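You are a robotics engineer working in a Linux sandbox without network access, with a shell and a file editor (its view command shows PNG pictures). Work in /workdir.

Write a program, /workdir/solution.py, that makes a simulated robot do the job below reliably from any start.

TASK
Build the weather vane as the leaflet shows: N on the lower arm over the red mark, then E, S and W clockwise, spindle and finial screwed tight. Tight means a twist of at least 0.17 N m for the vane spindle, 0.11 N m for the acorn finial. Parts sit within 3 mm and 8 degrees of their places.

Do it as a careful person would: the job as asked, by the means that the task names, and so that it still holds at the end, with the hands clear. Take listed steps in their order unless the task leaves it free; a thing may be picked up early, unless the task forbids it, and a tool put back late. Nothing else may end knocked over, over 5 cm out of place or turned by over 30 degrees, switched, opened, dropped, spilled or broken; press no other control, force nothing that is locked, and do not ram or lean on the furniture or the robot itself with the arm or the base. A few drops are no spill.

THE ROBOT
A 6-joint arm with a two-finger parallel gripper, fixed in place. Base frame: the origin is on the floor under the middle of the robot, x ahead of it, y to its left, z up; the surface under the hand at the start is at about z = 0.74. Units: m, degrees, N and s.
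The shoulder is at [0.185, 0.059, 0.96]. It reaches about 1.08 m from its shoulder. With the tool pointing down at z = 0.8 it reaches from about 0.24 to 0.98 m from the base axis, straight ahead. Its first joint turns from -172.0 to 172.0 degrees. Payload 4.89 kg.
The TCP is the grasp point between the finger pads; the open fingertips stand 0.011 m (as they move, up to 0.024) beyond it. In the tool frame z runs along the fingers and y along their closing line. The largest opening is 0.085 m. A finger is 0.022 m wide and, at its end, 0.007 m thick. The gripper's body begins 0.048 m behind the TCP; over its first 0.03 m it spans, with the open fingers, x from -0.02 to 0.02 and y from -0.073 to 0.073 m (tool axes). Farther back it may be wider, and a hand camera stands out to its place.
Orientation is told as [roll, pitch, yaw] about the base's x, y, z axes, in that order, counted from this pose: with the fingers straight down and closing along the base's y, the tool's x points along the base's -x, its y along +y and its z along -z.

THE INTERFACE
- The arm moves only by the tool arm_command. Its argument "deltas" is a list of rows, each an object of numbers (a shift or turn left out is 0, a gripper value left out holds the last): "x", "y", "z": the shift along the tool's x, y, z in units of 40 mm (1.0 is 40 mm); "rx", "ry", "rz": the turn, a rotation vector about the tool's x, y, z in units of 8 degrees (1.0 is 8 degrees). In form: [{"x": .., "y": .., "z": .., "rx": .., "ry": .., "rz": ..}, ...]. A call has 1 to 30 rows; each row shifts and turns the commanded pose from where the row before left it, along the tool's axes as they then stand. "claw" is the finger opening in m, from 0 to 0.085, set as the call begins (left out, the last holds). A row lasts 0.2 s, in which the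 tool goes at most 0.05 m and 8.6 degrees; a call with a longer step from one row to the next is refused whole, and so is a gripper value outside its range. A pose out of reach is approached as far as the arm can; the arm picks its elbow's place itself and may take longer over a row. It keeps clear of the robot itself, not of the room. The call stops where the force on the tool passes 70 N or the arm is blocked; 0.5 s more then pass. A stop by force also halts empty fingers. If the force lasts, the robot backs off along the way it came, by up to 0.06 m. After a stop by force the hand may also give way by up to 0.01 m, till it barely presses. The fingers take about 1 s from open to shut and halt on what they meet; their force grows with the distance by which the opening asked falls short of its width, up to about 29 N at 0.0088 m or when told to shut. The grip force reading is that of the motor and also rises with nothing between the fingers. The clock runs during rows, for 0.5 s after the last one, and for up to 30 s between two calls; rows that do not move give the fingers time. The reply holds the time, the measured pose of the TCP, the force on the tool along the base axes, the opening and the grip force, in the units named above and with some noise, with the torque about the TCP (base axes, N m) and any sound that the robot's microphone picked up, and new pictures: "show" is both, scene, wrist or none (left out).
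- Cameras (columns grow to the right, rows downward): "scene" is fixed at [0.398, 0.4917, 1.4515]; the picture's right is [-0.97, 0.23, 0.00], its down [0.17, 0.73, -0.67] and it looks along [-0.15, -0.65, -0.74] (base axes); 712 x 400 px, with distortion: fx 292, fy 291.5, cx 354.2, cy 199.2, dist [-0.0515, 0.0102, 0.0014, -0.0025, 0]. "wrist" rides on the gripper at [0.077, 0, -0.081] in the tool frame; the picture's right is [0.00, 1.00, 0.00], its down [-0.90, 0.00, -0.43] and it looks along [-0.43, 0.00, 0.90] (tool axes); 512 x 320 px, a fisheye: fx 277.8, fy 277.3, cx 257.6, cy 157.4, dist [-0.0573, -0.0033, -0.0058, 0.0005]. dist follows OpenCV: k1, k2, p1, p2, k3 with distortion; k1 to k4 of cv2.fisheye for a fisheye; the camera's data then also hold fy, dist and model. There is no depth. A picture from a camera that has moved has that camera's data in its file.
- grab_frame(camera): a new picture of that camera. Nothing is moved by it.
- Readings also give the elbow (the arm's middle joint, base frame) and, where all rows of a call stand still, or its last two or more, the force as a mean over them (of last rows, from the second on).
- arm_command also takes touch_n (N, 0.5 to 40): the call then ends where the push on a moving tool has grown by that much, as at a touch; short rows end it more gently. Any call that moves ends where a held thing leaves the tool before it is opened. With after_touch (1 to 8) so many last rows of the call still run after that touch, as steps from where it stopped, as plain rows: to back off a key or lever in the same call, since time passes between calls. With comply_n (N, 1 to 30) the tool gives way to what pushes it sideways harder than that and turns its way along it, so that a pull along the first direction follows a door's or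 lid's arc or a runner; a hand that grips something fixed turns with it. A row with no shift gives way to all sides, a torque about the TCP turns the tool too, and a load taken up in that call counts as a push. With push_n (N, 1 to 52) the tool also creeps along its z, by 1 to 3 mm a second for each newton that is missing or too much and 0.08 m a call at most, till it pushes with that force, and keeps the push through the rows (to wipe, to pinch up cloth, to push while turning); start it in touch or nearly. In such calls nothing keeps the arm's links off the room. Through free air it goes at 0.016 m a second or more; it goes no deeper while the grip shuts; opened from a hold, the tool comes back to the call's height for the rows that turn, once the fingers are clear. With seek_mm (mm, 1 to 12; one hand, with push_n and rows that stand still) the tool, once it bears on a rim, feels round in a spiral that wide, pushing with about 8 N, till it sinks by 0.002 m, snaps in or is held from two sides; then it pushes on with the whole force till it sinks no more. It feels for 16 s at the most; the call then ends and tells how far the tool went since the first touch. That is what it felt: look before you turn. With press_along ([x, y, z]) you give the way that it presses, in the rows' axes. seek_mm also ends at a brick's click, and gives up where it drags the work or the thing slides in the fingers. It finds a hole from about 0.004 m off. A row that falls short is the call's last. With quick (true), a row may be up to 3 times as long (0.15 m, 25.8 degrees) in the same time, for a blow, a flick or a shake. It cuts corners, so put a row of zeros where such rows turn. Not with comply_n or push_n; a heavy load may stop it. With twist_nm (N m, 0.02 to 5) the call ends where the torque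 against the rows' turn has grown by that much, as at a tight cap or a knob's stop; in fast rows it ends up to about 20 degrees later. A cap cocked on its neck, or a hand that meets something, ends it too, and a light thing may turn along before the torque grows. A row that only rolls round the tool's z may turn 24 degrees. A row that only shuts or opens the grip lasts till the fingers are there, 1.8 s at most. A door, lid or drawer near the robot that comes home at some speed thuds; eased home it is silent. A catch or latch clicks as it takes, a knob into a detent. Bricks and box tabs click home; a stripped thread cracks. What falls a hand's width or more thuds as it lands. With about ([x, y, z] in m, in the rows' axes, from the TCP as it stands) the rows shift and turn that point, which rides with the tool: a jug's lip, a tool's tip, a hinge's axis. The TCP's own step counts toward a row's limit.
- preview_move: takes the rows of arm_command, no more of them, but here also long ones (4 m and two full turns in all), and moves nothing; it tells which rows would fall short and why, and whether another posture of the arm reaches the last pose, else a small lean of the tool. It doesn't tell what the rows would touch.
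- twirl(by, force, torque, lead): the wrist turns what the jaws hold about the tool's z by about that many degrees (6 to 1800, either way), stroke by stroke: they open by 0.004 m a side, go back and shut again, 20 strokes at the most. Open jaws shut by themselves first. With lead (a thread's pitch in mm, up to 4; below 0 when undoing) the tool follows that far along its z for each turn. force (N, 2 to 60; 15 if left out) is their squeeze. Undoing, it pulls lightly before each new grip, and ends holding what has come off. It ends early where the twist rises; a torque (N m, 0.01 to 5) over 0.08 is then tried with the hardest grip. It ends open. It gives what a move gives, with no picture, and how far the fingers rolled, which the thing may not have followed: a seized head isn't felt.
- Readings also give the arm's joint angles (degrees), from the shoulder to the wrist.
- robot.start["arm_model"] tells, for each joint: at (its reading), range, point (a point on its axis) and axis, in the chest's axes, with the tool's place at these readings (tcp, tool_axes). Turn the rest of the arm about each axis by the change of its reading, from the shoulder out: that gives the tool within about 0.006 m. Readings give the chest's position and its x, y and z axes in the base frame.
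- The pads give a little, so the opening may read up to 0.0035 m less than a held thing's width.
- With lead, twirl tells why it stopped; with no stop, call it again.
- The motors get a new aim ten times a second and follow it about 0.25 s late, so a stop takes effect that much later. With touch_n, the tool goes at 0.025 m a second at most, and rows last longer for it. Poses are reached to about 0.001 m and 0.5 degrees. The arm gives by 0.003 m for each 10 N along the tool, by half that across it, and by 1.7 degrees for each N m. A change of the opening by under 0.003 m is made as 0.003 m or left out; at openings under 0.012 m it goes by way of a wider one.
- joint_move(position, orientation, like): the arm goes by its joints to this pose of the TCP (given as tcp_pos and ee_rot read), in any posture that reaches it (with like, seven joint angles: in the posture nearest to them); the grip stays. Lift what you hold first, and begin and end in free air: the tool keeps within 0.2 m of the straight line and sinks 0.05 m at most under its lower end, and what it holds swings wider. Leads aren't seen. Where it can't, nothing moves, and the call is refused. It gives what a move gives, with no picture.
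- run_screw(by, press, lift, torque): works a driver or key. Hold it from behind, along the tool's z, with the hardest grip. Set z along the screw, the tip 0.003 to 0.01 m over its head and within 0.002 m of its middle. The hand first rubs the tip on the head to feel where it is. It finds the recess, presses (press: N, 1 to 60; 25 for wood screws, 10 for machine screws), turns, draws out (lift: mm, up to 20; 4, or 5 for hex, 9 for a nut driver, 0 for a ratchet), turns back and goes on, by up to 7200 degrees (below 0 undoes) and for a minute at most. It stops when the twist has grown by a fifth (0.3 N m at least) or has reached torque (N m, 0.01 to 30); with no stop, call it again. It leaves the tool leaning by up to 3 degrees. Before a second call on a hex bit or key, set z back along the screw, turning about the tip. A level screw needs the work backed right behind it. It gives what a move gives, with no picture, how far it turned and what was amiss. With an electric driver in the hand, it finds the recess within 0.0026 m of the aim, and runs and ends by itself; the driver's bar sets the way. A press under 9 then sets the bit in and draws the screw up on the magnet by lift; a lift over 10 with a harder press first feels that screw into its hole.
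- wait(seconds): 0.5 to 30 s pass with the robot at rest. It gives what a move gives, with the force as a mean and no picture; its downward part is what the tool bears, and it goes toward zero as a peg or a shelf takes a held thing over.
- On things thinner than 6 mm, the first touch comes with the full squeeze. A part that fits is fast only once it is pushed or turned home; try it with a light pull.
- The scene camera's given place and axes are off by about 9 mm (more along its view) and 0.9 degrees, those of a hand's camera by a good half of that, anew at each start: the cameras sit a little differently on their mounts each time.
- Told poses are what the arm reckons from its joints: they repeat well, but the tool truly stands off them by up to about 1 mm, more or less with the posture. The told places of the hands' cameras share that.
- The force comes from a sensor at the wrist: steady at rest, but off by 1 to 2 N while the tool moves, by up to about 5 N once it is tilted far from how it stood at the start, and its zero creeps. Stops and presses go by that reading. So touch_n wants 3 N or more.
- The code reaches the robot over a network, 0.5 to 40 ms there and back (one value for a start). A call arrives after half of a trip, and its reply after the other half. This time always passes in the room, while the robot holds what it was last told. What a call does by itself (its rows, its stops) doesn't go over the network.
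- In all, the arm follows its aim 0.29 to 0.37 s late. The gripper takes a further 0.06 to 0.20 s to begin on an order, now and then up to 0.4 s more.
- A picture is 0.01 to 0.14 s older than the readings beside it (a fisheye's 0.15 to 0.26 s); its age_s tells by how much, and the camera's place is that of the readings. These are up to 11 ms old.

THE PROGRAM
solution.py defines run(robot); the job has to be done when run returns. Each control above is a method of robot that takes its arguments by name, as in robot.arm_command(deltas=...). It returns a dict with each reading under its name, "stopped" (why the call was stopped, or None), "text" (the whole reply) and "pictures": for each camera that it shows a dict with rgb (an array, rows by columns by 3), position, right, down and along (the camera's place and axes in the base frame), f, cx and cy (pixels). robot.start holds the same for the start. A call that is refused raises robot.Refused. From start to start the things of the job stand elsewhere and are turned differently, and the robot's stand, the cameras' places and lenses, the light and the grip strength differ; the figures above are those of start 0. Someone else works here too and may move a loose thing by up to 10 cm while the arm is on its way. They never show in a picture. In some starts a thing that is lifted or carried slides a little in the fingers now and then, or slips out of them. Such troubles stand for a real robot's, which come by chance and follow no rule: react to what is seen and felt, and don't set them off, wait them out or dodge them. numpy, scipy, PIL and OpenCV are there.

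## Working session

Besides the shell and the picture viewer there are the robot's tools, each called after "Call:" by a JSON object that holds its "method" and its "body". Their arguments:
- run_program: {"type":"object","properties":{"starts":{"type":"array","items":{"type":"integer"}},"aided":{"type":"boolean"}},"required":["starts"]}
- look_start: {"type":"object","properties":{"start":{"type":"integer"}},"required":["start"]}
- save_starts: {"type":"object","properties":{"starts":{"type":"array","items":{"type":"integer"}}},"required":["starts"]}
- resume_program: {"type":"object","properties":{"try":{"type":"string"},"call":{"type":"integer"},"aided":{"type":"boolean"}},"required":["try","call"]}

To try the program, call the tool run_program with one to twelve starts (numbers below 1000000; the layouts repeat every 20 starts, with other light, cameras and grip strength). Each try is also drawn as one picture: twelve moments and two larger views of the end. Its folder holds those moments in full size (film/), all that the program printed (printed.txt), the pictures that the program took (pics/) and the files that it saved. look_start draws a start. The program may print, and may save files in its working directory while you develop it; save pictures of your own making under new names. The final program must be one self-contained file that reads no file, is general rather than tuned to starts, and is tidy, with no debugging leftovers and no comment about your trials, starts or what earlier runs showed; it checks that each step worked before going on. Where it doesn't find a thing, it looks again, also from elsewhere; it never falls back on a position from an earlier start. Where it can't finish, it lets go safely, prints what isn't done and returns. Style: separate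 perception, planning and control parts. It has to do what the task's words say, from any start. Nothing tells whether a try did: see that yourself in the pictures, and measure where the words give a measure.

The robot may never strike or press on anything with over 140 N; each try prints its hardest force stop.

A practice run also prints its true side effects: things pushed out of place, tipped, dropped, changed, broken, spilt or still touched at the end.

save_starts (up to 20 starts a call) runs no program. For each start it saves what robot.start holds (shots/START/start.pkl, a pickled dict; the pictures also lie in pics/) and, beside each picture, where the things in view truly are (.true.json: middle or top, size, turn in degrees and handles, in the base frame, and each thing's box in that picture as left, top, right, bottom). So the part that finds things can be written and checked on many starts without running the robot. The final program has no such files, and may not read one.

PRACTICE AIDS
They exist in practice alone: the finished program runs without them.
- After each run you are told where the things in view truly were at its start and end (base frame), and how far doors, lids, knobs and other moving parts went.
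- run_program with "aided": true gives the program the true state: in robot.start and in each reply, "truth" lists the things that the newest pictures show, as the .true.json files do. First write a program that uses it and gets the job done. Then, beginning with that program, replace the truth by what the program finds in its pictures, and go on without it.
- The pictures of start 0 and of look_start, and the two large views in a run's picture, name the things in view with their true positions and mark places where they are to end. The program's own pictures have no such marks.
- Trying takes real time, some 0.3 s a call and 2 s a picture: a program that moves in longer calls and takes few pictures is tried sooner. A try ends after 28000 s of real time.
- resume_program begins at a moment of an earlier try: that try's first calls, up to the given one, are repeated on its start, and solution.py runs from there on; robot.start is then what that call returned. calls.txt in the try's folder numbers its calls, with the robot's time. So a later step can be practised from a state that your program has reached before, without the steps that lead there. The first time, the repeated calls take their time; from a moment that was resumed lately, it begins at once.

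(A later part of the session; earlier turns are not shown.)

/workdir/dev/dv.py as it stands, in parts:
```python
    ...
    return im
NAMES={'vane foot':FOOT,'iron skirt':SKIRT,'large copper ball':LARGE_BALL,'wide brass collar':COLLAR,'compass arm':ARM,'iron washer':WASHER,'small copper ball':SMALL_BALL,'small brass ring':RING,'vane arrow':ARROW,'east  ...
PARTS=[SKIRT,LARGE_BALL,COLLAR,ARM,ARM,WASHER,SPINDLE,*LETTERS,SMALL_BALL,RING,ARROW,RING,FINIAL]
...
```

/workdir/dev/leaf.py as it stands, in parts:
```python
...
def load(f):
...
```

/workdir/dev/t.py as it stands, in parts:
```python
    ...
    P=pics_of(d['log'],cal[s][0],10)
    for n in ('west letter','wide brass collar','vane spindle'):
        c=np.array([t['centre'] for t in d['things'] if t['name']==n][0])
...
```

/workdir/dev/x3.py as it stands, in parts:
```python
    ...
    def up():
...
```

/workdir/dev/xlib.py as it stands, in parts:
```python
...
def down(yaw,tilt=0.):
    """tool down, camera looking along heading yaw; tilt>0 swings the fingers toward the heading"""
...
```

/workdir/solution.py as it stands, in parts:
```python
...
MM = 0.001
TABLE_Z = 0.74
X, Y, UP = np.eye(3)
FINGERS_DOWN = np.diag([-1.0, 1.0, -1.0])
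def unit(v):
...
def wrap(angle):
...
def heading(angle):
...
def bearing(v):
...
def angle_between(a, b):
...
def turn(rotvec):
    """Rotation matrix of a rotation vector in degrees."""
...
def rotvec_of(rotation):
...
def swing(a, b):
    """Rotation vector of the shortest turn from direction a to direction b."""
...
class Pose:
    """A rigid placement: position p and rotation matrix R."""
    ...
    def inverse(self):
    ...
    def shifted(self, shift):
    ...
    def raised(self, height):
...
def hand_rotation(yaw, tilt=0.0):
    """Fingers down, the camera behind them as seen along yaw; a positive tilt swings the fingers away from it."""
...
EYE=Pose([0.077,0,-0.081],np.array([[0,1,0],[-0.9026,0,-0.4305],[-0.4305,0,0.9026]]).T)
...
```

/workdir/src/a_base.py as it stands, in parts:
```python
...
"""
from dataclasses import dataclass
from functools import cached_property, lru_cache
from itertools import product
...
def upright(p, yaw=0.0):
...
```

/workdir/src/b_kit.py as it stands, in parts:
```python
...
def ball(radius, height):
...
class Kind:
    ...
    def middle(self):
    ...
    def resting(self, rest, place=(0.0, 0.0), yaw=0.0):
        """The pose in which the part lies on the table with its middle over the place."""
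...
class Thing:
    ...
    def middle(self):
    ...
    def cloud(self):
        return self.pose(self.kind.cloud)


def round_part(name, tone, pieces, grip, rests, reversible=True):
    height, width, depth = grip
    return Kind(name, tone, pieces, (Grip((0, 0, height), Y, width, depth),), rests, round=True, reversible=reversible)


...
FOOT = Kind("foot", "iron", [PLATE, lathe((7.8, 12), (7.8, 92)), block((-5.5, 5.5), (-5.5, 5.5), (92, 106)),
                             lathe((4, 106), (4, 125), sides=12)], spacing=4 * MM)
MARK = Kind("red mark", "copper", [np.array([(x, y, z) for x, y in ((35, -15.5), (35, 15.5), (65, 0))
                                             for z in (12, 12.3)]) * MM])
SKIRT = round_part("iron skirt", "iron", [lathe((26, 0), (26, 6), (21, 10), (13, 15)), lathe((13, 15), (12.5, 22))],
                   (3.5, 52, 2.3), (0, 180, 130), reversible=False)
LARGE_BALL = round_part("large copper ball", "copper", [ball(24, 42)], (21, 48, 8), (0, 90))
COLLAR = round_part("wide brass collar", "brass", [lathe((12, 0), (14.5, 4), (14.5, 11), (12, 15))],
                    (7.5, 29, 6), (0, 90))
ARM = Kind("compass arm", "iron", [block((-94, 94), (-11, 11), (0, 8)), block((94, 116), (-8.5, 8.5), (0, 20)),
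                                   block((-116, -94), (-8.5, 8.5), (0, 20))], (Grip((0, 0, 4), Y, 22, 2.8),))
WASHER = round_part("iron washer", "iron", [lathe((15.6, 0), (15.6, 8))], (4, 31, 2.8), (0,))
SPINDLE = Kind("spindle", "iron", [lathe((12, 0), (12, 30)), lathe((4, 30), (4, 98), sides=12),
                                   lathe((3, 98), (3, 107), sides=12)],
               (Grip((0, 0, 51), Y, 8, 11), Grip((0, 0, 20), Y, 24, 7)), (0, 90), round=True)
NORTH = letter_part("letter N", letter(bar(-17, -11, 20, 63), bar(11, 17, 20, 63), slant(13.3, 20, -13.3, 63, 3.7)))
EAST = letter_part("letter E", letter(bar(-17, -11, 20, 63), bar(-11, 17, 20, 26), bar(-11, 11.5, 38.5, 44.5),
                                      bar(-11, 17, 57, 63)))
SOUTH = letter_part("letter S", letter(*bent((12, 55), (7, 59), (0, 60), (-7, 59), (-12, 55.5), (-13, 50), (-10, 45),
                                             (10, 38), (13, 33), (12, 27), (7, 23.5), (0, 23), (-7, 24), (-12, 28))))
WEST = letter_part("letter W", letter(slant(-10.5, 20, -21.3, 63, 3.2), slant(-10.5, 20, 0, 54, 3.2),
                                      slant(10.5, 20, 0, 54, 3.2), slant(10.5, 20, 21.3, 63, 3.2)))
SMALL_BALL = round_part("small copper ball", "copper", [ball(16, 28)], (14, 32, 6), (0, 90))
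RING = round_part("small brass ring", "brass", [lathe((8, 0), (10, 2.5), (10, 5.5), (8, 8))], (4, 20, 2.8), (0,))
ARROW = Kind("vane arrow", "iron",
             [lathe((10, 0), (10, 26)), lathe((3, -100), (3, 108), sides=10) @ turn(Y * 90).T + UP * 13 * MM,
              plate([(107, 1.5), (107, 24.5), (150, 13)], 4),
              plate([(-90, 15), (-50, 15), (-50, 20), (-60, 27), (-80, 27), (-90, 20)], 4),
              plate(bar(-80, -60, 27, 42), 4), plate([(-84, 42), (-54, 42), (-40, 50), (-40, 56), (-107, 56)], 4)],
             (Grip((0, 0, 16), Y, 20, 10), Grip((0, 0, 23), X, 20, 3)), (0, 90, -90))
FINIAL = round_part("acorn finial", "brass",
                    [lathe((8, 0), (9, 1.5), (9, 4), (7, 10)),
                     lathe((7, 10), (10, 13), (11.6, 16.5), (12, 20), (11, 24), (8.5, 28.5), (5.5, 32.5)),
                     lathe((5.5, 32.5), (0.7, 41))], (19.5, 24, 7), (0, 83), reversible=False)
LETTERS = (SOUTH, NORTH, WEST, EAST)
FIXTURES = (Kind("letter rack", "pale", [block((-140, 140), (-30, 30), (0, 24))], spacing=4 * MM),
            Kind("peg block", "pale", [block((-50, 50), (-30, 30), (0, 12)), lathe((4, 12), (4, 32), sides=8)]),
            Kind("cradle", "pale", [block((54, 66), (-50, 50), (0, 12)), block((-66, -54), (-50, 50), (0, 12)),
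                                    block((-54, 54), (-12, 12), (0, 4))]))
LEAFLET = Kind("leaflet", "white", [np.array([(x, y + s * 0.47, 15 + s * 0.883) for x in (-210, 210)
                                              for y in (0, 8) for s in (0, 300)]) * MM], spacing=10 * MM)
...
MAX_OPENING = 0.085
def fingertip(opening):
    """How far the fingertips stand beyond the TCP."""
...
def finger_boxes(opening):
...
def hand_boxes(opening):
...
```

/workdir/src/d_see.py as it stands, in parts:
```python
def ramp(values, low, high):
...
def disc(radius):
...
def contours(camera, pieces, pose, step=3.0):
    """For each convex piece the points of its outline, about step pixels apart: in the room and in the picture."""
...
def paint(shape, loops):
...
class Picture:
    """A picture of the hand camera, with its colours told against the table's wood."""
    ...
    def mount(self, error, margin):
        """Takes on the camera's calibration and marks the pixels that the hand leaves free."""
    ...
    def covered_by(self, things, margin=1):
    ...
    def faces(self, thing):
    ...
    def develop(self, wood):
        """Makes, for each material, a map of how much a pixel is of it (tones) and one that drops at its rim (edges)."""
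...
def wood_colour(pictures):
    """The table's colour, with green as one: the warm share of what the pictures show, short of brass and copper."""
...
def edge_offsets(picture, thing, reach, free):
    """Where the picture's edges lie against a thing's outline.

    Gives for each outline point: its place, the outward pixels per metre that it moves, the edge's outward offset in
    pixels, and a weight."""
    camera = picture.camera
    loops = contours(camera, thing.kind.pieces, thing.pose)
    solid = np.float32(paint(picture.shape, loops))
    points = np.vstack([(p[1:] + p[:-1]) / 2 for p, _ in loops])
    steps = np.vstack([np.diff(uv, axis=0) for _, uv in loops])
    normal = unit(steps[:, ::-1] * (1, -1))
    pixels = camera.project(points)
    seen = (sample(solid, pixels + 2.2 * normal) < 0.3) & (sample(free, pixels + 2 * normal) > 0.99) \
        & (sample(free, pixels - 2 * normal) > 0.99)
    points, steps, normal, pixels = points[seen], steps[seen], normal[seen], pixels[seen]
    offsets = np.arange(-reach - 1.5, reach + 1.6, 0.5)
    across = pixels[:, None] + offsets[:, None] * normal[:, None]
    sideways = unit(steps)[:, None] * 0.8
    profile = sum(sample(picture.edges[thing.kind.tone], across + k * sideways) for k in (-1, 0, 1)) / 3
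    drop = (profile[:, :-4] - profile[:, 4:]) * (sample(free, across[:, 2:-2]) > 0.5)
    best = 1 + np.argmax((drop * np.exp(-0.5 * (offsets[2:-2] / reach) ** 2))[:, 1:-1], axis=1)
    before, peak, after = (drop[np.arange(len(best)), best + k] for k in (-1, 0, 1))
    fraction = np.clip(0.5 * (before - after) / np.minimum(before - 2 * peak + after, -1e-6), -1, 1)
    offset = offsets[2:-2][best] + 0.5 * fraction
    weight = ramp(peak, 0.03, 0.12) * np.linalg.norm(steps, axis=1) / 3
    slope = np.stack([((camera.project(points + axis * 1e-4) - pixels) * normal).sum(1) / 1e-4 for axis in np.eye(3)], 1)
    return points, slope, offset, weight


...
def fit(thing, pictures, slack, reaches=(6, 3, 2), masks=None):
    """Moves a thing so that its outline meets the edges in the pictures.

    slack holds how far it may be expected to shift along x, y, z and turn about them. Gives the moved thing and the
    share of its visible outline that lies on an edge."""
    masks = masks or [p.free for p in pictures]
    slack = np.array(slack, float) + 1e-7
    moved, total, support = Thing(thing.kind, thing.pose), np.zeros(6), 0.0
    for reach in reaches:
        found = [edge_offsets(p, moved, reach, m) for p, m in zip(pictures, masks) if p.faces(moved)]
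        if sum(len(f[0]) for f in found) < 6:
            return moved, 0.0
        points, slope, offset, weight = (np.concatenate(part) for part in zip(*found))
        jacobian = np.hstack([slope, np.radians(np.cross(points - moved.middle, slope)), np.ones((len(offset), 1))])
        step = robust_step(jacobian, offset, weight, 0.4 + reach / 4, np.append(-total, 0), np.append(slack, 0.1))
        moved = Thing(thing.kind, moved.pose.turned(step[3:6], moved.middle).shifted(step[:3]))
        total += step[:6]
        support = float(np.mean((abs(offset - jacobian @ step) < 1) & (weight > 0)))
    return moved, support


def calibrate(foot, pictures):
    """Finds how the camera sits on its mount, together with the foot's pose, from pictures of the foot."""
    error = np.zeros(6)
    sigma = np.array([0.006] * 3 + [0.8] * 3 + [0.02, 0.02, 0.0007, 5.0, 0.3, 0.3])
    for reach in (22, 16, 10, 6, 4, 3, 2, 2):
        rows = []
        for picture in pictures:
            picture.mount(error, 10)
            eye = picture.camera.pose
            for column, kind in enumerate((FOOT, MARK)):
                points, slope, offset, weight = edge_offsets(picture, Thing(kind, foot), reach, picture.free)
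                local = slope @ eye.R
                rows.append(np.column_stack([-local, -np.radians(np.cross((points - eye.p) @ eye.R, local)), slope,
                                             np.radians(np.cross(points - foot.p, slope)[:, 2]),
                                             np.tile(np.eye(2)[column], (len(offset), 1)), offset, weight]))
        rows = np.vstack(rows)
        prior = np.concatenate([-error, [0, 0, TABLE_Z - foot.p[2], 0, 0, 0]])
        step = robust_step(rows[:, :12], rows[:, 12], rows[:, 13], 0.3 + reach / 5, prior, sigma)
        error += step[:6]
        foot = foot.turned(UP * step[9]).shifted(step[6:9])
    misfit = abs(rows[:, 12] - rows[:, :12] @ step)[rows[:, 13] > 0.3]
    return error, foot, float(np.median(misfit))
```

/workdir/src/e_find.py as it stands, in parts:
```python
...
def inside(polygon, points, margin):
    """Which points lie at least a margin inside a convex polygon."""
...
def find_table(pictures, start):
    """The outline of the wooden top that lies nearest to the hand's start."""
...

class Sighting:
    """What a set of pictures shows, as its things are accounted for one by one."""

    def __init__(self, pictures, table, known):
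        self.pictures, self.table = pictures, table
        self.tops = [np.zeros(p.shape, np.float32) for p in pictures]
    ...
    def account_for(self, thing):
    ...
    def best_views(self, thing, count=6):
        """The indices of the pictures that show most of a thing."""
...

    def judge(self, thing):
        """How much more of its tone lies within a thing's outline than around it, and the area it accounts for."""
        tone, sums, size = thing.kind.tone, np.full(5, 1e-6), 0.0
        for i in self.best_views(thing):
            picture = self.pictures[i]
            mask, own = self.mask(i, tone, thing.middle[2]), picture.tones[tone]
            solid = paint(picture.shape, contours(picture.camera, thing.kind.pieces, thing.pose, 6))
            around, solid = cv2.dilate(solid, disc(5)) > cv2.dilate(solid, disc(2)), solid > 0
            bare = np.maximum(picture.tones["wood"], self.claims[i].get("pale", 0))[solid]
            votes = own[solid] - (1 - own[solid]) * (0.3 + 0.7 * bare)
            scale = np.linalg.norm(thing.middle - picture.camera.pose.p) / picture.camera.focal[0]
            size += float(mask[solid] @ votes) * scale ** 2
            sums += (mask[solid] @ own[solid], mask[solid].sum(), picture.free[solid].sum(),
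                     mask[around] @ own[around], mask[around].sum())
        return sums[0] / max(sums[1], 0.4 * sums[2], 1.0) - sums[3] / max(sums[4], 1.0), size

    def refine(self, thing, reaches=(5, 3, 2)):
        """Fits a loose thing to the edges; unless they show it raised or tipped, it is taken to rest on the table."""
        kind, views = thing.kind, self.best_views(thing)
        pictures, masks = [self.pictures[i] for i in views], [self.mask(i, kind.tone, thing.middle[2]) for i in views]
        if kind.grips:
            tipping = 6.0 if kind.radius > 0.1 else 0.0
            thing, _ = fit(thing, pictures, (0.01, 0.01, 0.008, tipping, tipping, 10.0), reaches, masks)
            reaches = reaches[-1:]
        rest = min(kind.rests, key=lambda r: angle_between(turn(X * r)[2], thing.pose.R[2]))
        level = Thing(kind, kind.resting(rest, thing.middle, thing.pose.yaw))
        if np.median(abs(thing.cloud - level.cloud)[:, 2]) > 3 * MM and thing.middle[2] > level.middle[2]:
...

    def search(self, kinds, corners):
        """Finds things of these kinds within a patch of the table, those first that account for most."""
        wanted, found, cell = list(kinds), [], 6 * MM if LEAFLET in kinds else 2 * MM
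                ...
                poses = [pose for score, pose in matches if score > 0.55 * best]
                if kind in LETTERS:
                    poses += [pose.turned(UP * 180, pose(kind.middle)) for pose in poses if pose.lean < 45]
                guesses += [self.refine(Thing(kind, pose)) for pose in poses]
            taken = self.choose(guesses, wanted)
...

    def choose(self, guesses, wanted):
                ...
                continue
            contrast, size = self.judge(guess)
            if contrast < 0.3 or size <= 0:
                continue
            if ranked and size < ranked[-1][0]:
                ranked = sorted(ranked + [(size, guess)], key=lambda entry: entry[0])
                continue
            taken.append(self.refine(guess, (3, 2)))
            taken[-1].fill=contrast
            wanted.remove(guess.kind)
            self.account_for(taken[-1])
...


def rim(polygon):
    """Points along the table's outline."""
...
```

```bash
cd /workdir; cat > src/g_plan.py <<'E'


# ======================================================================================================================
# Planning
# ======================================================================================================================

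class Kinematics:
    """The arm's elbow-up posture in closed form, with the link lengths of the robot's own model."""
    BASE_LIMIT, BEND_LIMITS, ROLL_LIMIT, LINK_RADIUS = -104.0, (18.0, 150.0), 168.0, 0.06

    def __init__(self, start):
        model = start["arm_model"]
        point, axis = np.array(model["point"]), np.array(model["axis"])
        side = axis[1]
        self.shoulder = point[0] + start["chest position"]
        self.upper_arm, self.forearm = (np.linalg.norm(np.cross(point[b] - point[a], side)) for a, b in ((1, 3), (3, 4)))
        self.offset = float((point[5] - point[0]) @ side)
        self.wrist = float((point[5] - point[6]) @ axis[5])
        self.hand = float((model["tcp"] - point[5]) @ axis[6])

    def solve(self, tool):
        """Base angle, elbow bend, wrist roll, and the corners of the links from the elbow to the wrist."""
        along = tool.R[:, 2]
        centre = tool.p - along * self.hand
        reach = centre - self.shoulder
        base = bearing(reach) - np.degrees(np.arcsin(min(self.offset / np.hypot(reach[0], reach[1]), 1.0)))
        side = heading(base + 90.0)
        axis = unit(np.cross(side, along))
        knuckle = centre + axis * self.wrist
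        chord = knuckle - side * self.offset - self.shoulder
        span = np.linalg.norm(chord)
        cosine = (span ** 2 - self.upper_arm ** 2 - self.forearm ** 2) / (2 * self.upper_arm * self.forearm)
        bend = np.degrees(np.arccos(np.clip(cosine, -1.0, 1.0)))
        roll = np.degrees(np.arctan2(np.cross(axis, tool.R[:, 0]) @ along, axis @ tool.R[:, 0]))
        ahead = (self.upper_arm ** 2 - self.forearm ** 2 + span ** 2) / (2 * span)
        rise = np.sqrt(max(self.upper_arm ** 2 - ahead ** 2, 0.0))
        elbow = self.shoulder + unit(chord) * ahead + unit(np.cross(chord, side)) * rise
        return base, bend, roll, np.array([elbow, self.shoulder + chord, knuckle, centre])

    def allows(self, tool):
        base, bend, roll, links = self.solve(tool)
        return (base > self.BASE_LIMIT and self.BEND_LIMITS[0] < bend < self.BEND_LIMITS[1]
                and abs(roll) < self.ROLL_LIMIT and self.radius(links[3]) > 0.27
                and abs(heading(base + 90.0) @ tool.R[:, 2]) < 0.85)

    def radius(self, point):
        return float(np.hypot(*(point - self.shoulder)[:2]))

    def drawn_in(self, tool):
        """The pose, brought nearer to the shoulder as far as it takes to be in reach."""
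        inward = -heading(bearing(tool.p - self.shoulder))
        for _ in range(60):
            if self.solve(tool)[1] > self.BEND_LIMITS[0]:
                break
            tool = tool.shifted(inward * 0.005)
        return tool

    def glide(self, a, b):
        """Poses from a to b along an arc about the shoulder, rolling the way that the wrist has room for."""
        def split(tool):
            lean = swing(-UP, tool.R[:, 2])
            base, _, roll, _ = self.solve(tool)
            yaw = base - roll + wrap(bearing(-(turn(-lean) @ tool.R)[:, 0]) - base + roll)
            return np.array([self.radius(tool.p), bearing(tool.p - self.shoulder), tool.p[2], yaw, *lean])

        first, last = split(a), split(b)
        count = int(max(a.gap(b)[0] / 0.02, abs(first[3] - last[3]) / 8, np.linalg.norm(first[4:] - last[4:]) / 6)) + 1
        return [Pose(self.shoulder * (1, 1, 0) + heading(q[1]) * q[0] + UP * q[2], turn(q[4:]) @ hand_rotation(q[3]))
                for q in np.linspace(first, last, count + 1)]


class Space:
    """The room that things leave to the hand, the arm's links and a carried part."""
    FAR = 0.06

    def __init__(self, arm, things):
        self.arm, self.things = arm, list(things)
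        self.points = np.vstack([np.full((1, 3), 9.0)] + [thing.cloud for thing in self.things])
        self.tree = cKDTree(self.points)

    def without(self, *things):
        return Space(self.arm, [thing for thing in self.things if thing not in things])

    def distance(self, points):
        return float(min(self.tree.query(points, distance_upper_bound=0.2)[0].min(), 0.2))

    def room(self, tool, opening, shut_to=None, load=None):
        """The least distance to anything, with the fingers at an opening or on their way from it to another."""
        boxes = hand_boxes(opening) if shut_to is None else np.vstack([hand_boxes(opening), finger_boxes(shut_to)])
        corners = self.arm.solve(tool)[3]
        links = np.vstack([np.linspace(a, b, n) for a, b, n in zip(corners, corners[1:], (14, 5, 4))])
        least = min(self.FAR, self.distance(links) - self.arm.LINK_RADIUS)
        local = (self.points[self.tree.query_ball_point(tool((0, 0, -0.11)), 0.26)] - tool.p) @ tool.R
        local = local[np.all((local > boxes.min((0, 1)) - self.FAR) & (local < boxes.max((0, 1)) + self.FAR), axis=1)]
        if len(local):
            outside = np.maximum(np.maximum(boxes[:, 0] - local[:, None], local[:, None] - boxes[:, 1]), 0.0)
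            least = min(least, float(np.sqrt(np.einsum("ijk,ijk->ij", outside, outside).min())))
        if load:
            least = min(least, self.distance((tool * load.pose)(load.kind.cloud[::3])))
        return least

    def lying_on(self, thing):
        """The things that a part would meet if it were lifted straight up."""
        found = []
        for other in self.things:
            if other.kind not in FIXTURES and np.linalg.norm(other.middle - thing.middle) < 0.3:
                cloud = other.cloud
                if any(np.any(inside(piece[:, :2], cloud, 2 * MM) & (cloud[:, 2] > piece[:, 2].max() - 2 * MM))
                       for piece in map(thing.pose, thing.kind.pieces)):
                    found.append(other)
        return found


def above_table(tool, opening):
    """How high the lowest corner of the hand stands over the table."""
    boxes = hand_boxes(opening)
    return float(tool.p[2] + np.minimum(boxes[:, 0] * tool.R[2], boxes[:, 1] * tool.R[2]).sum(1).min() - TABLE_Z)


@dataclass
class Grasp:
    """A way to take a part: the hand's pose, the part as it then sits in the hand, and the fingers' openings."""
    tool: Pose
    load: Thing
    width: float
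    opening: float
    cost: float

    def tool_for(self, pose):
        """The hand's pose that puts the part at this pose."""
        return pose * self.load.pose.inverse()

    @property
    def hover(self):
        return self.tool.shifted(UP * 0.035 - self.tool.R[:, 2] * 0.025)


@dataclass
class Move:
    """A grasp and the pose to which it takes the part; the fingers let go this much above it."""
    grasp: Grasp
    goal: Pose
    short: float = 0.0


def grasps(thing, tilts):
    """All ways to put the pads on a part, with their closing line level and their corners off the table."""
    for order, grip in enumerate(thing.kind.grips):
        point, width = thing.pose(np.array(grip.point) * MM), grip.width * MM
        for spin, tilt in product(range(0, 360, 15 if thing.kind.round else 180), tilts):
            axis = thing.pose.R @ turn(UP * spin) @ grip.axis
            if abs(axis[2]) > (0.15 if thing.kind.round else 0.4):
                continue
            R = hand_rotation(bearing(axis) - 90, tilt)
            for shift in (0.0, 3.0, 5.5, 8.0):
                depth = min(grip.depth, ((point[2] - TABLE_Z) / MM - 1.1 - (11 - shift) * abs(R[2, 0])) / -R[2, 2])
                if depth >= 0.65 * min(grip.depth, 8):
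                    tool = Pose(point + R @ (shift * MM * np.sign(R[2, 0]), 0, depth * MM - fingertip(width)), R)
                    held = tool.inverse() * thing.pose.turned(swing(axis, R[:, 1]), point)
                    yield Grasp(tool, Thing(thing.kind, held), width, width, 3 * order + abs(tilt) / 10 + shift / 4)
                    break


class Planner:
    """Chooses grasps, places, views and ways."""
    TILTS = (0, 10, -10, 20, -20, 32, -32, 45, -45)

    def __init__(self, arm):
        self.arm = arm
        self.failed = []

    def doubt(self, tool):
        """A cost for being like a pose that has already gone wrong."""
        return 4.0 * sum(distance < 0.03 and angle < 8 for distance, angle in map(tool.gap, self.failed))

    def strain(self, tool):
        return abs(self.arm.solve(tool)[2]) / 300 + self.doubt(tool)

    def clear_grasps(self, thing, space):
        """The grasps that are in reach and touch nothing else, each with an opening to come in with."""
        own = Space(self.arm, [thing])
        for grasp in grasps(thing, self.TILTS):
            if not (self.arm.allows(grasp.tool) and self.arm.allows(self.arm.drawn_in(grasp.hover))):
                continue
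            for gap, penalty in ((0.009, 0.0), (0.004, 1.0)):
                opening = max(grasp.width + 2 * gap, 0.016)
                room = space.room(grasp.tool, opening, grasp.width)
                if room > 0.8 * MM and own.room(grasp.tool, opening) > 1 * MM \
                        and space.room(self.arm.drawn_in(grasp.hover), opening) > 4 * MM:
                    grasp.opening = opening
                    grasp.cost += penalty + max(0.0, 2.0 - room / 0.005) + self.strain(grasp.tool)
                    yield grasp
                    break

    def move(self, thing, goals, space, slide=0.0, most_tilt=50.0):
        """The best move of a part to one of these poses, or None. It may be left to slide that far down its post."""
        space = space.without(thing)
        if space.lying_on(thing):
            return None
        for grasp in sorted(self.clear_grasps(thing, space), key=lambda g: g.cost):
            options = [(cost, goal, short) for goal in goals
                       for cost, short in self.release(grasp, goal, space, slide, most_tilt)]
            if options:
                return Move(grasp, *min(options, key=lambda option: option[0])[1:])
        return None

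    def release(self, grasp, goal, space, slide, most_tilt):
        """If a grasp can bring its part to a goal: the cost, and how far above it the hand has to stop."""
        tool = grasp.tool_for(goal)
        if angle_between(tool.R[:, 2], -UP) > most_tilt or above_table(tool, grasp.width) < 0.5 * MM \
                or not (self.arm.allows(tool) and self.arm.allows(tool.raised(0.1))):
            return
        for short in np.arange(0.0, slide + MM, 3 * MM):
            room = space.room(tool.raised(short), grasp.opening, grasp.width)
            if room > (2.5 * MM if short else 0.8 * MM):
                over = min(space.room(tool.raised(short + h), grasp.opening) for h in (0.02, 0.05))
                if over > 2 * MM:
                    yield short / 0.01 + max(0.0, 1.0 - over / 0.02) + self.strain(tool), short
                return

    def blockers(self, thing, space, movable):
        """The loose things that keep the hand from a part."""
        others = [other for other in movable if other is not thing]
        on_top = [other for other in space.without(thing).lying_on(thing) if other in others]
        if on_top:
            return on_top
        near = [Space(self.arm, [o]) for o in others if np.linalg.norm(o.middle - thing.middle) < o.kind.radius + 0.15]
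        choices = [(grasp.cost, [s.things[0] for s in near if s.room(grasp.tool, grasp.opening, grasp.width) < 3 * MM])
                   for grasp in self.clear_grasps(thing, space.without(*movable))]
        return min((c for c in choices if c[1]), key=lambda c: c[0] + 3 * len(c[1]), default=(0, []))[1]

    def free_spots(self, thing, rest, space, table, foot):
        """Resting poses for a part on open table, well away from the vane and from where it lies now."""
        places = np.array(list(product(*map(np.arange, table.min(0), table.max(0), (0.03, 0.03)))))
        places = places[inside(table, places, 0.08) & (np.linalg.norm(places - foot.p[:2], axis=1) > 0.23)]
        radii = np.linalg.norm(places - self.arm.shoulder[:2], axis=1)
        flat = cKDTree(space.without(thing).points[:, :2])
        spots = []
        for place, yaw in product(places[(radii > 0.42) & (radii < 0.8)], range(0, 360, 45)):
            pose = thing.kind.resting(rest, place, thing.pose.yaw + yaw)
            outline = pose(thing.kind.cloud[::len(thing.kind.cloud) // 40 + 1])[:, :2]
            room = flat.query(outline, distance_upper_bound=0.1)[0].min()
            if room > 0.02 and inside(table, outline, 0.04).all() \
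                    and np.linalg.norm(outline - foot.p[:2], axis=1).min() > 0.17:
                way = np.linalg.norm(place - thing.middle[:2])
                spots.append((max(way, 0.2 - way) - 6 * min(room, 0.08), pose))
        return [pose for _, pose in sorted(spots, key=lambda spot: spot[0])[:32]]

    def view(self, target, distance, yaw, tilt, space, opening, aim=(0.0, 10.0)):
        """A clear pose, as like the one asked for as can be, from which the camera sees the target."""
        ray = EYE.R @ turn((aim[1], aim[0], 0)) @ UP
        changes = product((0, 20, -20, 45, -45, 75, -75, 120, -120, 180), (0, -15, 15, -30, 30), (0, 0.04, 0.09, 0.16))
        for swivel, nod, farther in sorted(changes, key=lambda c: abs(c[0]) / 30 + abs(c[1]) / 12 + c[2] / 0.04):
            R = hand_rotation(yaw + swivel, tilt + nod)
            tool = Pose(target - R @ (EYE.p + ray * (distance + farther)), R)
            if self.arm.allows(tool) and not self.doubt(tool) and above_table(tool, opening) > 0.07 \
                    and space.room(tool, opening) > 0.03:
                return tool
        return None

    def way(self, a, b, space, opening, load=None):
        """Poses from a to b: up, across as low as is clear, and down."""
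        def room(tool):
            return space.room(tool, opening, load=load)

        least, best = 0.7 * min(room(a), room(b), 0.02), None
        for height in np.arange(min(a.p[2], b.p[2]), 1.3, 0.025):
            ends = [end.raised(max(0.0, height - end.p[2])) for end in (a, b)]
            rise, fall = ([self.arm.drawn_in(end.raised(h)) for h in np.arange(0.01, top.p[2] - end.p[2], 0.02)]
                          for end, top in zip((a, b), ends))
            across = [self.arm.drawn_in(tool) for tool in self.arm.glide(*ends)]
            spare = np.inf
            for tool in across + rise + fall:
                from_ends = min(np.linalg.norm((tool.p - end.p)[:2]) for end in (a, b))
                hang = (tool * load.pose)(load.kind.corners)[:, 2].min() - TABLE_Z if load else np.inf
                spare = min(spare, min(room(tool), hang, above_table(tool, opening) - 0.01)
                            - min(least + 0.3 * from_ends, 0.03))
                if best and spare < best[0]:
                    break
            if best is None or spare > best[0]:
                best = spare, rise + across + fall[::-1] + [b]
            if spare >= 0:
                break
        return best[1]
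E
cat > src/h_hand.py <<'E'


# ======================================================================================================================
# Control
# ======================================================================================================================

class Trouble(Exception):
    """A step did not go as planned; the job recovers and tries again."""


class Hand:
    """The arm and its gripper: moves, grips, feels and takes pictures."""

    def __init__(self, robot):
        self.robot, self.load, self.held_width = robot, None, 0.0
        self.take(robot.start)

    def take(self, reply):
        self.reply, self.opening = reply, reply["width"]
        turned = Rotation.from_euler("xyz", reply["ee_rot"], degrees=True).as_matrix()
        self.pose = Pose(reply["tcp_pos"], turned @ FINGERS_DOWN)

    @property
    def carried(self):
        """The held part where it is reckoned to be."""
        return Thing(self.load.kind, self.pose * self.load.pose) if self.load else None

    def command(self, rows, **options):
        """Sends rows; tells whether they ran to their end. Any stop that was not asked for is trouble."""
        try:
            self.take(self.robot.arm_command(deltas=rows, **options))
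        except self.robot.Refused as refusal:
            raise Trouble(f"a move was refused: {refusal}")
        if self.load and self.opening < max(0.6 * self.held_width, 1.5 * MM):
            name, self.load = self.load.kind.name, None
            raise Trouble(f"the {name} left the fingers")
        if "out of reach" in self.reply["text"]:
            raise Trouble("a pose was out of reach")
        if self.reply["stopped"] and not {"touch_n", "push_n", "twist_nm"} & set(options):
            raise Trouble(f"a move stopped: {self.reply['stopped']}")
        return not self.reply["stopped"]

    def follow(self, way, step=None, **options):
        """Goes through poses in rows of at most step, easing in and out; tells whether it got to the end."""
        step, spin = step or (0.024 if self.load else 0.04), 5.5 if self.load else 7.5
        way = [self.pose] + list(way)
        cost = np.cumsum([0] + [max(d / step, angle / spin, 1e-6) for d, angle in map(Pose.gap, way, way[1:])])

        def pose_at(c):
            i = min(np.searchsorted(cost, c, "right"), len(way) - 1)
            a, b, share = way[i - 1], way[i], (c - cost[i - 1]) / (cost[i] - cost[i - 1])
            return Pose(a.p + (b.p - a.p) * share, a.R @ turn(rotvec_of(a.R.T @ b.R) * share))

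        legs = np.linspace(0, cost[-1], int(cost[-1] // 26) + 2)
        for begin, end in zip(legs, legs[1:]):
            count = int(np.ceil(end - begin)) + (2 if end - begin > 1 else 0)
            pace = np.minimum(np.minimum(np.arange(1, count + 1), np.arange(count, 0, -1)), 3.0)
            poses = [self.pose] + [pose_at(c) for c in begin + (end - begin) * np.cumsum(pace) / pace.sum()]
            steps = [a.inverse() * b for a, b in zip(poses, poses[1:])]
            rows = [dict(zip(("x", "y", "z", "rx", "ry", "rz"), map(float, (*s.p / 0.04, *rotvec_of(s.R) / 8))))
                    for s in steps]
            if not self.command(rows, **options):
                return False
        return True

    def settle(self, pose):
        """Takes out what the last move left of the way to a pose."""
        for _ in range(4):
            distance, angle = self.pose.gap(pose)
            if distance < 0.6 * MM and angle < 0.5:
                break
            self.follow([pose])

    def feel(self, pose, force):
        """Goes slowly toward a pose; tells whether it got there without a touch."""
        return self.follow([pose], step=4 * MM, touch_n=force)

    def seek(self, force, width):
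        """Pushes the held part straight down and feels round for its hole."""
        self.command([{}] * 3, push_n=force, seek_mm=width, press_along=[float(v) for v in -self.pose.R[2]])

    def open(self, opening):
        self.load = None
        self.command([{}], claw=float(min(opening, MAX_OPENING)))

    def shut(self, width, load=None):
        """Shuts the fingers on something that should be this wide."""
        self.command([{}], claw=0.0)
        if not max(width - 5 * MM, 1.5 * MM) < self.opening < width + 3 * MM:
            raise Trouble(f"the fingers shut to {self.opening / MM:.0f} mm, not to {width / MM:.0f} mm")
        self.load, self.held_width = load, self.opening

    def twirl(self, angle, torque, pitch):
        """Screws what stands between the fingers clockwise; gives how far they rolled."""
        self.load = None
        self.take(self.robot.twirl(by=angle, force=30, torque=torque, lead=pitch))
        return self.reply

    def twist(self, axis):
        """The steady torque on the hand about the upright line through a point."""
        values = []
        for _ in range(3):
            self.take(self.robot.wait(seconds=0.5))
            values.append(self.reply["ft_torque"][2] + np.cross(self.pose.p - axis, self.reply["contact_force"])[2])
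        return float(np.mean(values))

    def picture(self):
        self.command([{}], show="wrist")
        return Picture(self.reply["pictures"]["wrist"], self.pose, self.opening, self.carried)
E
grep -n "twirl" -B1 -A2 dev/x3.py dev/x2.py runs/010_start4/solution.py | head -30; grep -h -A12 "strokes" runs/0{08,09,10}_start4/printed.txt | cut -c1-700 | head -30
```

```text
twirl 286.7 [0.4472, -0.3791, 0.922] [-0.2, 0.1, -82.7] F [0.01, -0.12, 0.49] T [0.02, 0.01, 0.02] w 0.0139 0.0 fingers rolled: 900.0 | strokes: 7
clock: 286.7
tcp_pos: [0.4472, -0.3791, 0.922]
ee_rot: [-0.2, 0.1, -82.7]
contact_force: [0.1, -0.2, 0.5]
mean force: [0.01, -0.12, 0.49]
ft_torque: [0.02, 0.01, 0.02]
width: 0.0139
grasp_force: 0.0
joint angles: [-58.6, 12.9, 0.0, 109.5, 122.2, 90.2, 24.1]
elbow: [0.115, -0.0768, 1.374]
chest position: [-0.0001, -0.0, 0.96]
chest axes: [[1.0, 0.0, 0.0], [0.0, 1.0, 0.0], [0.0, 0.0, 1.0]]
--
strokes: 7
   TRUE {'name': 'vane foot', 'centre': [0.447, -0.379, 0.803], 'yaw': 142.0, 'tilt': 0, 'foot_top_z': [0.74, 0.865]}
   TRUE {'name': 'compass arm', 'centre': [0.447, -0.379, 0.842], 'yaw': 142.0, 'tilt': 0, 'foot_top_z': [0.832, 0.852]}
   TRUE {'name': 'compass arm', 'centre': [0.448, -0.379, 0.85], 'yaw': -128.0, 'tilt': 0, 'foot_top_z': [0.84, 0.86]}
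   TRUE {'name': 'vane spindle', 'centre': [0.447, -0.379, 0.914], 'yaw': 24.0, 'tilt': 0, 'foot_top_z': [0.86, 0.967]}
twirl 349.2 [0.447, -0.3794, 0.9192] [-0.2, -0.1, -82.9] F [-0.06, 0.01, 0.88] T [-0.01, -0.01, 0.01] w 0.0139 0.1 fingers rolled: 900.0 | strokes: 7
clock: 349.2
tcp_pos: [0.447, -0.3794, 0.9192]
ee_rot: [-0.2, -0.1, -82.9]
contact_force: [0.1, 0.0, 1.0]
mean force: [-0.06, 0.01, 0.88]
ft_torque: [-0.01, -0.01, 0.01]
width: 0.0139
grasp_force: 0.1
joint angles: [-58.6, 13.1, 0.0, 109.8, 122.8, 90.2, 24.3]
elbow: [0.1159, -0.0779, 1.3739]
```

```bash
cd /workdir; grep -h "^twirl\|rolled\|ended\|spindle" runs/0{08,09,10}_start4/printed.txt | cut -c1-330 | head -24; python - <<'E'
import re
t=open('/workdir/runs/010_start4/printed.txt').read()
i=t.rfind('twirl '); print(t[i:i+1500])
E
grep -h "strokes" runs/011_start4/printed.txt runs/01[0-3]*/printed.txt | cut -c 400-1500 | head -3
```

```text
   TRUE {'name': 'vane spindle', 'centre': [0.447, -0.379, 0.917], 'yaw': -156.0, 'tilt': 0, 'foot_top_z': [0.863, 0.97]}
   TRUE {'name': 'vane spindle', 'centre': [0.447, -0.379, 0.917], 'yaw': -156.0, 'tilt': 0, 'foot_top_z': [0.863, 0.97]}
twirl 286.7 [0.4472, -0.3791, 0.922] [-0.2, 0.1, -82.7] F [0.01, -0.12, 0.49] T [0.02, 0.01, 0.02] w 0.0139 0.0 fingers rolled: 900.0 | strokes: 7
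fingers rolled: 900.0
   TRUE {'name': 'vane spindle', 'centre': [0.447, -0.379, 0.914], 'yaw': 24.0, 'tilt': 0, 'foot_top_z': [0.86, 0.967]}
twirl 349.2 [0.447, -0.3794, 0.9192] [-0.2, -0.1, -82.9] F [-0.06, 0.01, 0.88] T [-0.01, -0.01, 0.01] w 0.0139 0.1 fingers rolled: 900.0 | strokes: 7
fingers rolled: 900.0
   TRUE {'name': 'vane spindle', 'centre': [0.447, -0.379, 0.911], 'yaw': -157.0, 'tilt': 0, 'foot_top_z': [0.857, 0.964]}
twirl 411.7 [0.4468, -0.3794, 0.9186] [0.0, 0.5, -116.0] F [0.22, 0.13, 0.4] T [-0.02, 0.01, 0.0] w 0.0139 0.1 fingers rolled: 573.0 | strokes: 8
fingers rolled: 573.0
   TRUE {'name': 'vane spindle', 'centre': [0.447, -0.379, 0.909], 'yaw': -154.0, 'tilt': 0, 'foot_top_z': [0.856, 0.963]}
{'stopped': None, 'clock': 411.7, 'tcp_pos': [0.4469, -0.3796, 0.9183], 'ee_rot': [0.0, 0.5, -116.0], 'contact_force': [0.2, 0.0, 0.2], 'mean force': [0.22, 0.13, 0.4], 'ft_torque': [-0.02, 0.01, 0.0], 'width': 0.0139, 'grasp_force': 0.0, 'joint angles': [-58.9, 13.1, 0.0, 109.7, 122.6, 89.6, 57.1], 'elbow': [0.1158, -0.0791, 1.
   TRUE {'name': 'vane spindle', 'centre': [0.447, -0.379, 0.909], 'yaw': -156.0, 'tilt': 0, 'foot_top_z': [0.856, 0.963]}
   TRUE {'name': 'vane spindle', 'centre': [0.447, -0.379, 0.909], 'yaw': -140.0, 'tilt': 0, 'foot_top_z': [0.856, 0.963]}
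   TRUE {'name': 'vane spindle', 'centre': [0.447, -0.379, 0.909], 'yaw': -155.0, 'tilt': 0, 'foot_top_z': [0.856, 0.963]}

0.0, 0.0], [0.0, 1.0, 0.0], [0.0, 0.0, 1.0]], 'fingers rolled': 573.0, 'strokes': 8}
```

```bash
cd /workdir; cat >> src/b_kit.py <<'E'


@dataclass(frozen=True)
class Step:
    """One part of the leaflet (mm over the table): the height of its seat, the height at which it meets its post or
    socket, where it stands and how it is turned against the red mark, and for a screw the twist that is tight."""
    kind: Kind
    seat: float
    entry: float
    place: tuple = (0, 0)
    yaw: float = 0.0
    tight: float = 0.0

    def thing(self, foot):
        return Thing(self.kind, foot * upright(np.array([*self.place, self.seat]) * MM, self.yaw))

    def goals(self, foot):
        """All poses of the part that look the same."""
        pose = self.thing(foot).pose
        spacing = 15 if self.kind.round else 180 if self.kind is ARM else 360
        return [pose.turned(UP * spin) for spin in range(0, 360, spacing)]


STEPS = (Step(SKIRT, 12, 125), Step(LARGE_BALL, 34, 125), Step(COLLAR, 76, 125),
         Step(ARM, 92, 125), Step(ARM, 100, 125, yaw=90), Step(WASHER, 108, 125), Step(SPINDLE, 116, 125, tight=0.17),
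         Step(SOUTH, 97, 112, (-105, 0)), Step(NORTH, 97, 112, (105, 0)),
         Step(WEST, 105, 120, (0, 105), 90), Step(EAST, 105, 120, (0, -105), 90),
         Step(SMALL_BALL, 146, 223), Step(RING, 174, 223), Step(ARROW, 182, 223), Step(RING, 208, 223),
         Step(FINIAL, 216, 223, tight=0.11))
E
python - <<'E'
s=open('/workdir/src/b_kit.py').read()
s=s.replace('[ball(24, 42)], (21, 48, 8)','[ball(24, 42)], (21, 48, 13)').replace('[ball(16, 28)], (14, 32, 6)','[ball(16, 28)], (14, 32, 8)')
open('/workdir/src/b_kit.py','w').write(s)
s=open('/workdir/src/e_find.py').read()
a=s.index('    def judge'); b=s.index('    def refine')
s=s[:a]+'''    def judge(self, thing):
        """Weighs a thing against the pictures."""
        tone, sums, size = thing.kind.tone, np.zeros(7), 0.0
        for i in self.best_views(thing):
            picture = self.pictures[i]
            mask, own = self.mask(i, tone, thing.middle[2]), picture.tones[tone]
            solid = paint(picture.shape, contours(picture.camera, thing.kind.pieces, thing.pose, 6))
            around, solid = cv2.dilate(solid, disc(5)) > cv2.dilate(solid, disc(2)), solid > 0
            bare = np.maximum(picture.tones["wood"], self.claims[i].get("pale", 0))[solid]
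            votes = own[solid] - (1 - own[solid]) * (0.3 + 0.7 * bare)
            scale = np.linalg.norm(thing.middle - picture.camera.pose.p) / picture.camera.focal[0]
            size += float(mask[solid] @ votes) * scale ** 2
            _, _, offset, strength, length = edge_offsets(picture, thing, 3, mask)
            sums += (mask[solid] @ own[solid], max(mask[solid].sum(), 0.4 * picture.free[solid].sum()),
                     mask[around] @ own[around], mask[around].sum(),
                     length @ (np.minimum(2 * strength, 1) * ramp(-abs(offset), -1.6, -0.8)), length.sum(), 1)
        within, around, support = sums[0:6:2] / np.maximum(sums[1:6:2], 1.0)
        return Verdict(sums[6] > 0, within - around, support, size * support)

'''+s[b:]
s=s.replace('''class Sighting:''','''@dataclass
class Verdict:
    """Whether a thing is in view, how much more of its tone lies within its outline than around it, the share of its
    outline that lies on edges, and how much of the pictures it accounts for."""
    in_view: bool
    contrast: float
    support: float
    merit: float

    def bears_out(self, kind):
        return self.contrast > 0.28 and self.merit > 0 and (self.support > 0.45 or not kind.grips)


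class Sighting:''')
s=s.replace('''            contrast, size = self.judge(guess)
            if contrast < 0.3 or size <= 0:
                continue
            if ranked and size < ranked[-1][0]:
                ranked = sorted(ranked + [(size, guess)], key=lambda entry: entry[0])''','''            verdict = self.judge(guess)
            if not verdict.bears_out(guess.kind):
                continue
            if ranked and verdict.merit < ranked[-1][0]:
                ranked = sorted(ranked + [(verdict.merit, guess)], key=lambda entry: entry[0])''').replace("            taken[-1].fill=contrast\n","")
s=s.replace('''    def search(self, kinds, corners):
        """Finds things of these kinds within a patch of the table, those first that account for most."""''','''    def search(self, kinds, corners, hints=()):
        """Finds things of these kinds within a patch of the table, those first that account for most."""''')
s=s.replace('''                if kind in LETTERS:
''','''                poses += [hint.pose for hint in hints if hint.kind is kind or {kind, hint.kind} <= set(LETTERS)]
                if kind in LETTERS:
''').replace('''                guesses += [self.refine(Thing(kind, pose)) for pose in poses]''','''                guesses += [self.refine(Thing(kind, pose)) for pose in distinct(poses)]''')
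s=s.replace('''def rim(polygon):''','''def distinct(poses):
    return [pose for i, pose in enumerate(poses)
            if not any(distance < 3 * MM and angle < 8 for distance, angle in map(pose.gap, poses[:i]))]


def rim(polygon):''')
s=s.replace('''fit(thing, pictures, (0.01, 0.01, 0.008, tipping, tipping, 10.0), reaches, masks)
            reaches''','''fit(thing, pictures, (0.01, 0.01, 0.008, tipping, tipping, 10.0), reaches, masks)
            reaches''')
open('/workdir/src/e_find.py','w').write(s)
s=open('/workdir/src/d_see.py').read()
s=s.replace('''the edge's outward offset in
    pixels, and a weight."""''','''the edge's outward offset in
    pixels, the edge's strength (0 to 1) and the length of outline that the point stands for."""''')
s=s.replace('''    weight = ramp(peak, 0.03, 0.12) * np.linalg.norm(steps, axis=1) / 3
''','').replace("    return points, slope, offset, weight\n","    return points, slope, offset, ramp(peak, 0.03, 0.12), np.linalg.norm(steps, axis=1) / 3\n")
s=s.replace('''        points, slope, offset, weight = (np.concatenate(part) for part in zip(*found))
''','''        points, slope, offset, strength, length = (np.concatenate(part) for part in zip(*found))
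        weight = strength * length
''').replace('''                points, slope, offset, weight = edge_offsets(picture, Thing(kind, foot), reach, picture.free)
''','''                points, slope, offset, strength, length = edge_offsets(picture, Thing(kind, foot), reach, picture.free)
''').replace("(len(offset), 1)), offset, weight]))","(len(offset), 1)), offset, strength * length]))")
open('/workdir/src/d_see.py','w').write(s)
E
cat > src/f_bench.py <<'E'


class Bench:
    """What is known of the table: its outline, the things on it, and how far the vane is built."""

    def __init__(self):
        self.table, self.foot, self.facing = None, None, None
        self.fixed, self.loose, self.built = [], [], []

    def vane(self, steps=None):
        steps = self.built if steps is None else steps
        return [Thing(FOOT, self.foot)] + [step.thing(self.foot) for step in steps] if self.foot else []

    def things(self):
        return self.fixed + self.loose + self.vane()

    def missing(self, held=None):
        """The kinds of the parts that are neither built in nor seen to lie somewhere."""
        wanted = Counter(step.kind for step in STEPS if step not in self.built) + Counter(FIXTURES)
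        return list((wanted - Counter(thing.kind for thing in self.loose + self.fixed + [held] * bool(held))).elements())

    def sighting(self, pictures, things):
        return Sighting(pictures, self.table, things + self.vane() + [Thing(MARK, self.foot)])

    def find_foot(self, pictures):
        """Searches the whole table for the foot; the red mark tells which way it is turned."""
        leaflet = [thing for thing in self.fixed if thing.kind is LEAFLET]
        found = Sighting(pictures, self.table, leaflet).search([FOOT], self.table)
        if found:
            plain = Sighting(pictures, self.table, [])
            self.foot = max((found[0].pose.turned(UP * quarter) for quarter in (0, 90, 180, 270)),
                            key=lambda pose: plain.judge(Thing(MARK, pose)).contrast)
        return bool(found)

    def track_foot(self, pictures):
        """Fits the foot afresh; tells whether the pictures show it about where it was."""
        others = self.loose + self.vane()[1:]
        masks = [picture.free * (1 - picture.covered_by(others, 3)) for picture in pictures]
        foot, support = fit(Thing(FOOT, self.foot), pictures, (0.006, 0.006, 0, 0, 0, 4.0), (9, 5, 3, 2), masks)
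        if support > 0.5:
            self.foot = foot.pose
        return support > 0.5

    def update(self, pictures, corners, doubted=()):
        """Finds anew the doubted things, those that the pictures deny and those that are missing."""
        sighting = self.sighting(pictures, [thing for thing in self.fixed if thing.kind is LEAFLET])
        for things in (self.fixed, self.loose):
            hints = []
            for thing in sorted(things, key=lambda t: -t.kind.radius):
                verdict = sighting.judge(thing)
                if thing in doubted or (verdict.in_view and verdict.contrast < 0.1 < verdict.open_share):
                    things.remove(thing)
                    hints.append(thing)
                elif thing.kind is not LEAFLET:
                    sighting.account_for(thing)
            kinds = [kind for kind in self.missing() if (kind in FIXTURES) == (things is self.fixed)]
            things += map(self.faced, sighting.search(kinds, corners, hints))

    def faced(self, thing):
        """The W looks alike from both sides; it is taken to face the way the other letters do."""
        if thing.kind in LETTERS and thing.pose.lean < 20:
            if thing.kind is not WEST:
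                self.facing = thing.pose.yaw
            elif self.facing is not None and abs(wrap(thing.pose.yaw - self.facing)) > 90:
                return Thing(WEST, thing.pose.turned(UP * 180))
        return thing

    def seen_on_vane(self, step, pictures):
        """The part as the pictures show it at or above its seat, or None."""
        sighting = Sighting(pictures, self.table, [])
        expected = step.thing(self.foot)
        others = [other for other in self.vane([s for s in self.built if s != step]) if other.middle[2] > expected.middle[2]]
        masks = [picture.free * (1 - picture.covered_by(others, 2)) for picture in pictures]
        starts = [Thing(step.kind, expected.pose.raised(h * MM)) for h in np.arange(0, step.entry - step.seat + 6, 6)]
        fits = [fit(start, pictures, (0.0015, 0.0015, 0.004, 0, 0, 6.0), (5, 3, 2), masks)[0] for start in starts]
        verdict, seen = max(((sighting.judge(thing), thing) for thing in fits), key=lambda pair: pair[0].merit)
        return seen, verdict
E
python - <<'E'
s=open('/workdir/src/e_find.py').read()
s=s.replace("sums, size = thing.kind.tone, np.zeros(7), 0.0","sums, size = thing.kind.tone, np.zeros(8), 0.0")
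s=s.replace("length.sum(), 1)\n        within, around, support = sums[0:6:2] / np.maximum(sums[1:6:2], 1.0)\n        return Verdict(sums[6] > 0, within - around, support, size * support)",
"length.sum(),\n                     mask[solid].sum(), solid.sum())\n        within, around, support, in_view = sums[0::2] / np.maximum(sums[1::2], 1.0)\n        return Verdict(in_view, within - around, support, size * support)")
s=s.replace('"""Whether a thing is in view, how much more','"""The share of a thing that is in view, how much more').replace("    in_view: bool","    in_view: float")
open('/workdir/src/e_find.py','w').write(s)
s=open('/workdir/src/f_bench.py').read()
s=s.replace("(verdict.in_view and verdict.contrast < 0.1 < verdict.open_share)","(verdict.in_view > 0.6 and verdict.contrast < 0.1)")
open('/workdir/src/f_bench.py','w').write(s)
s=open('/workdir/src/a_base.py').read()
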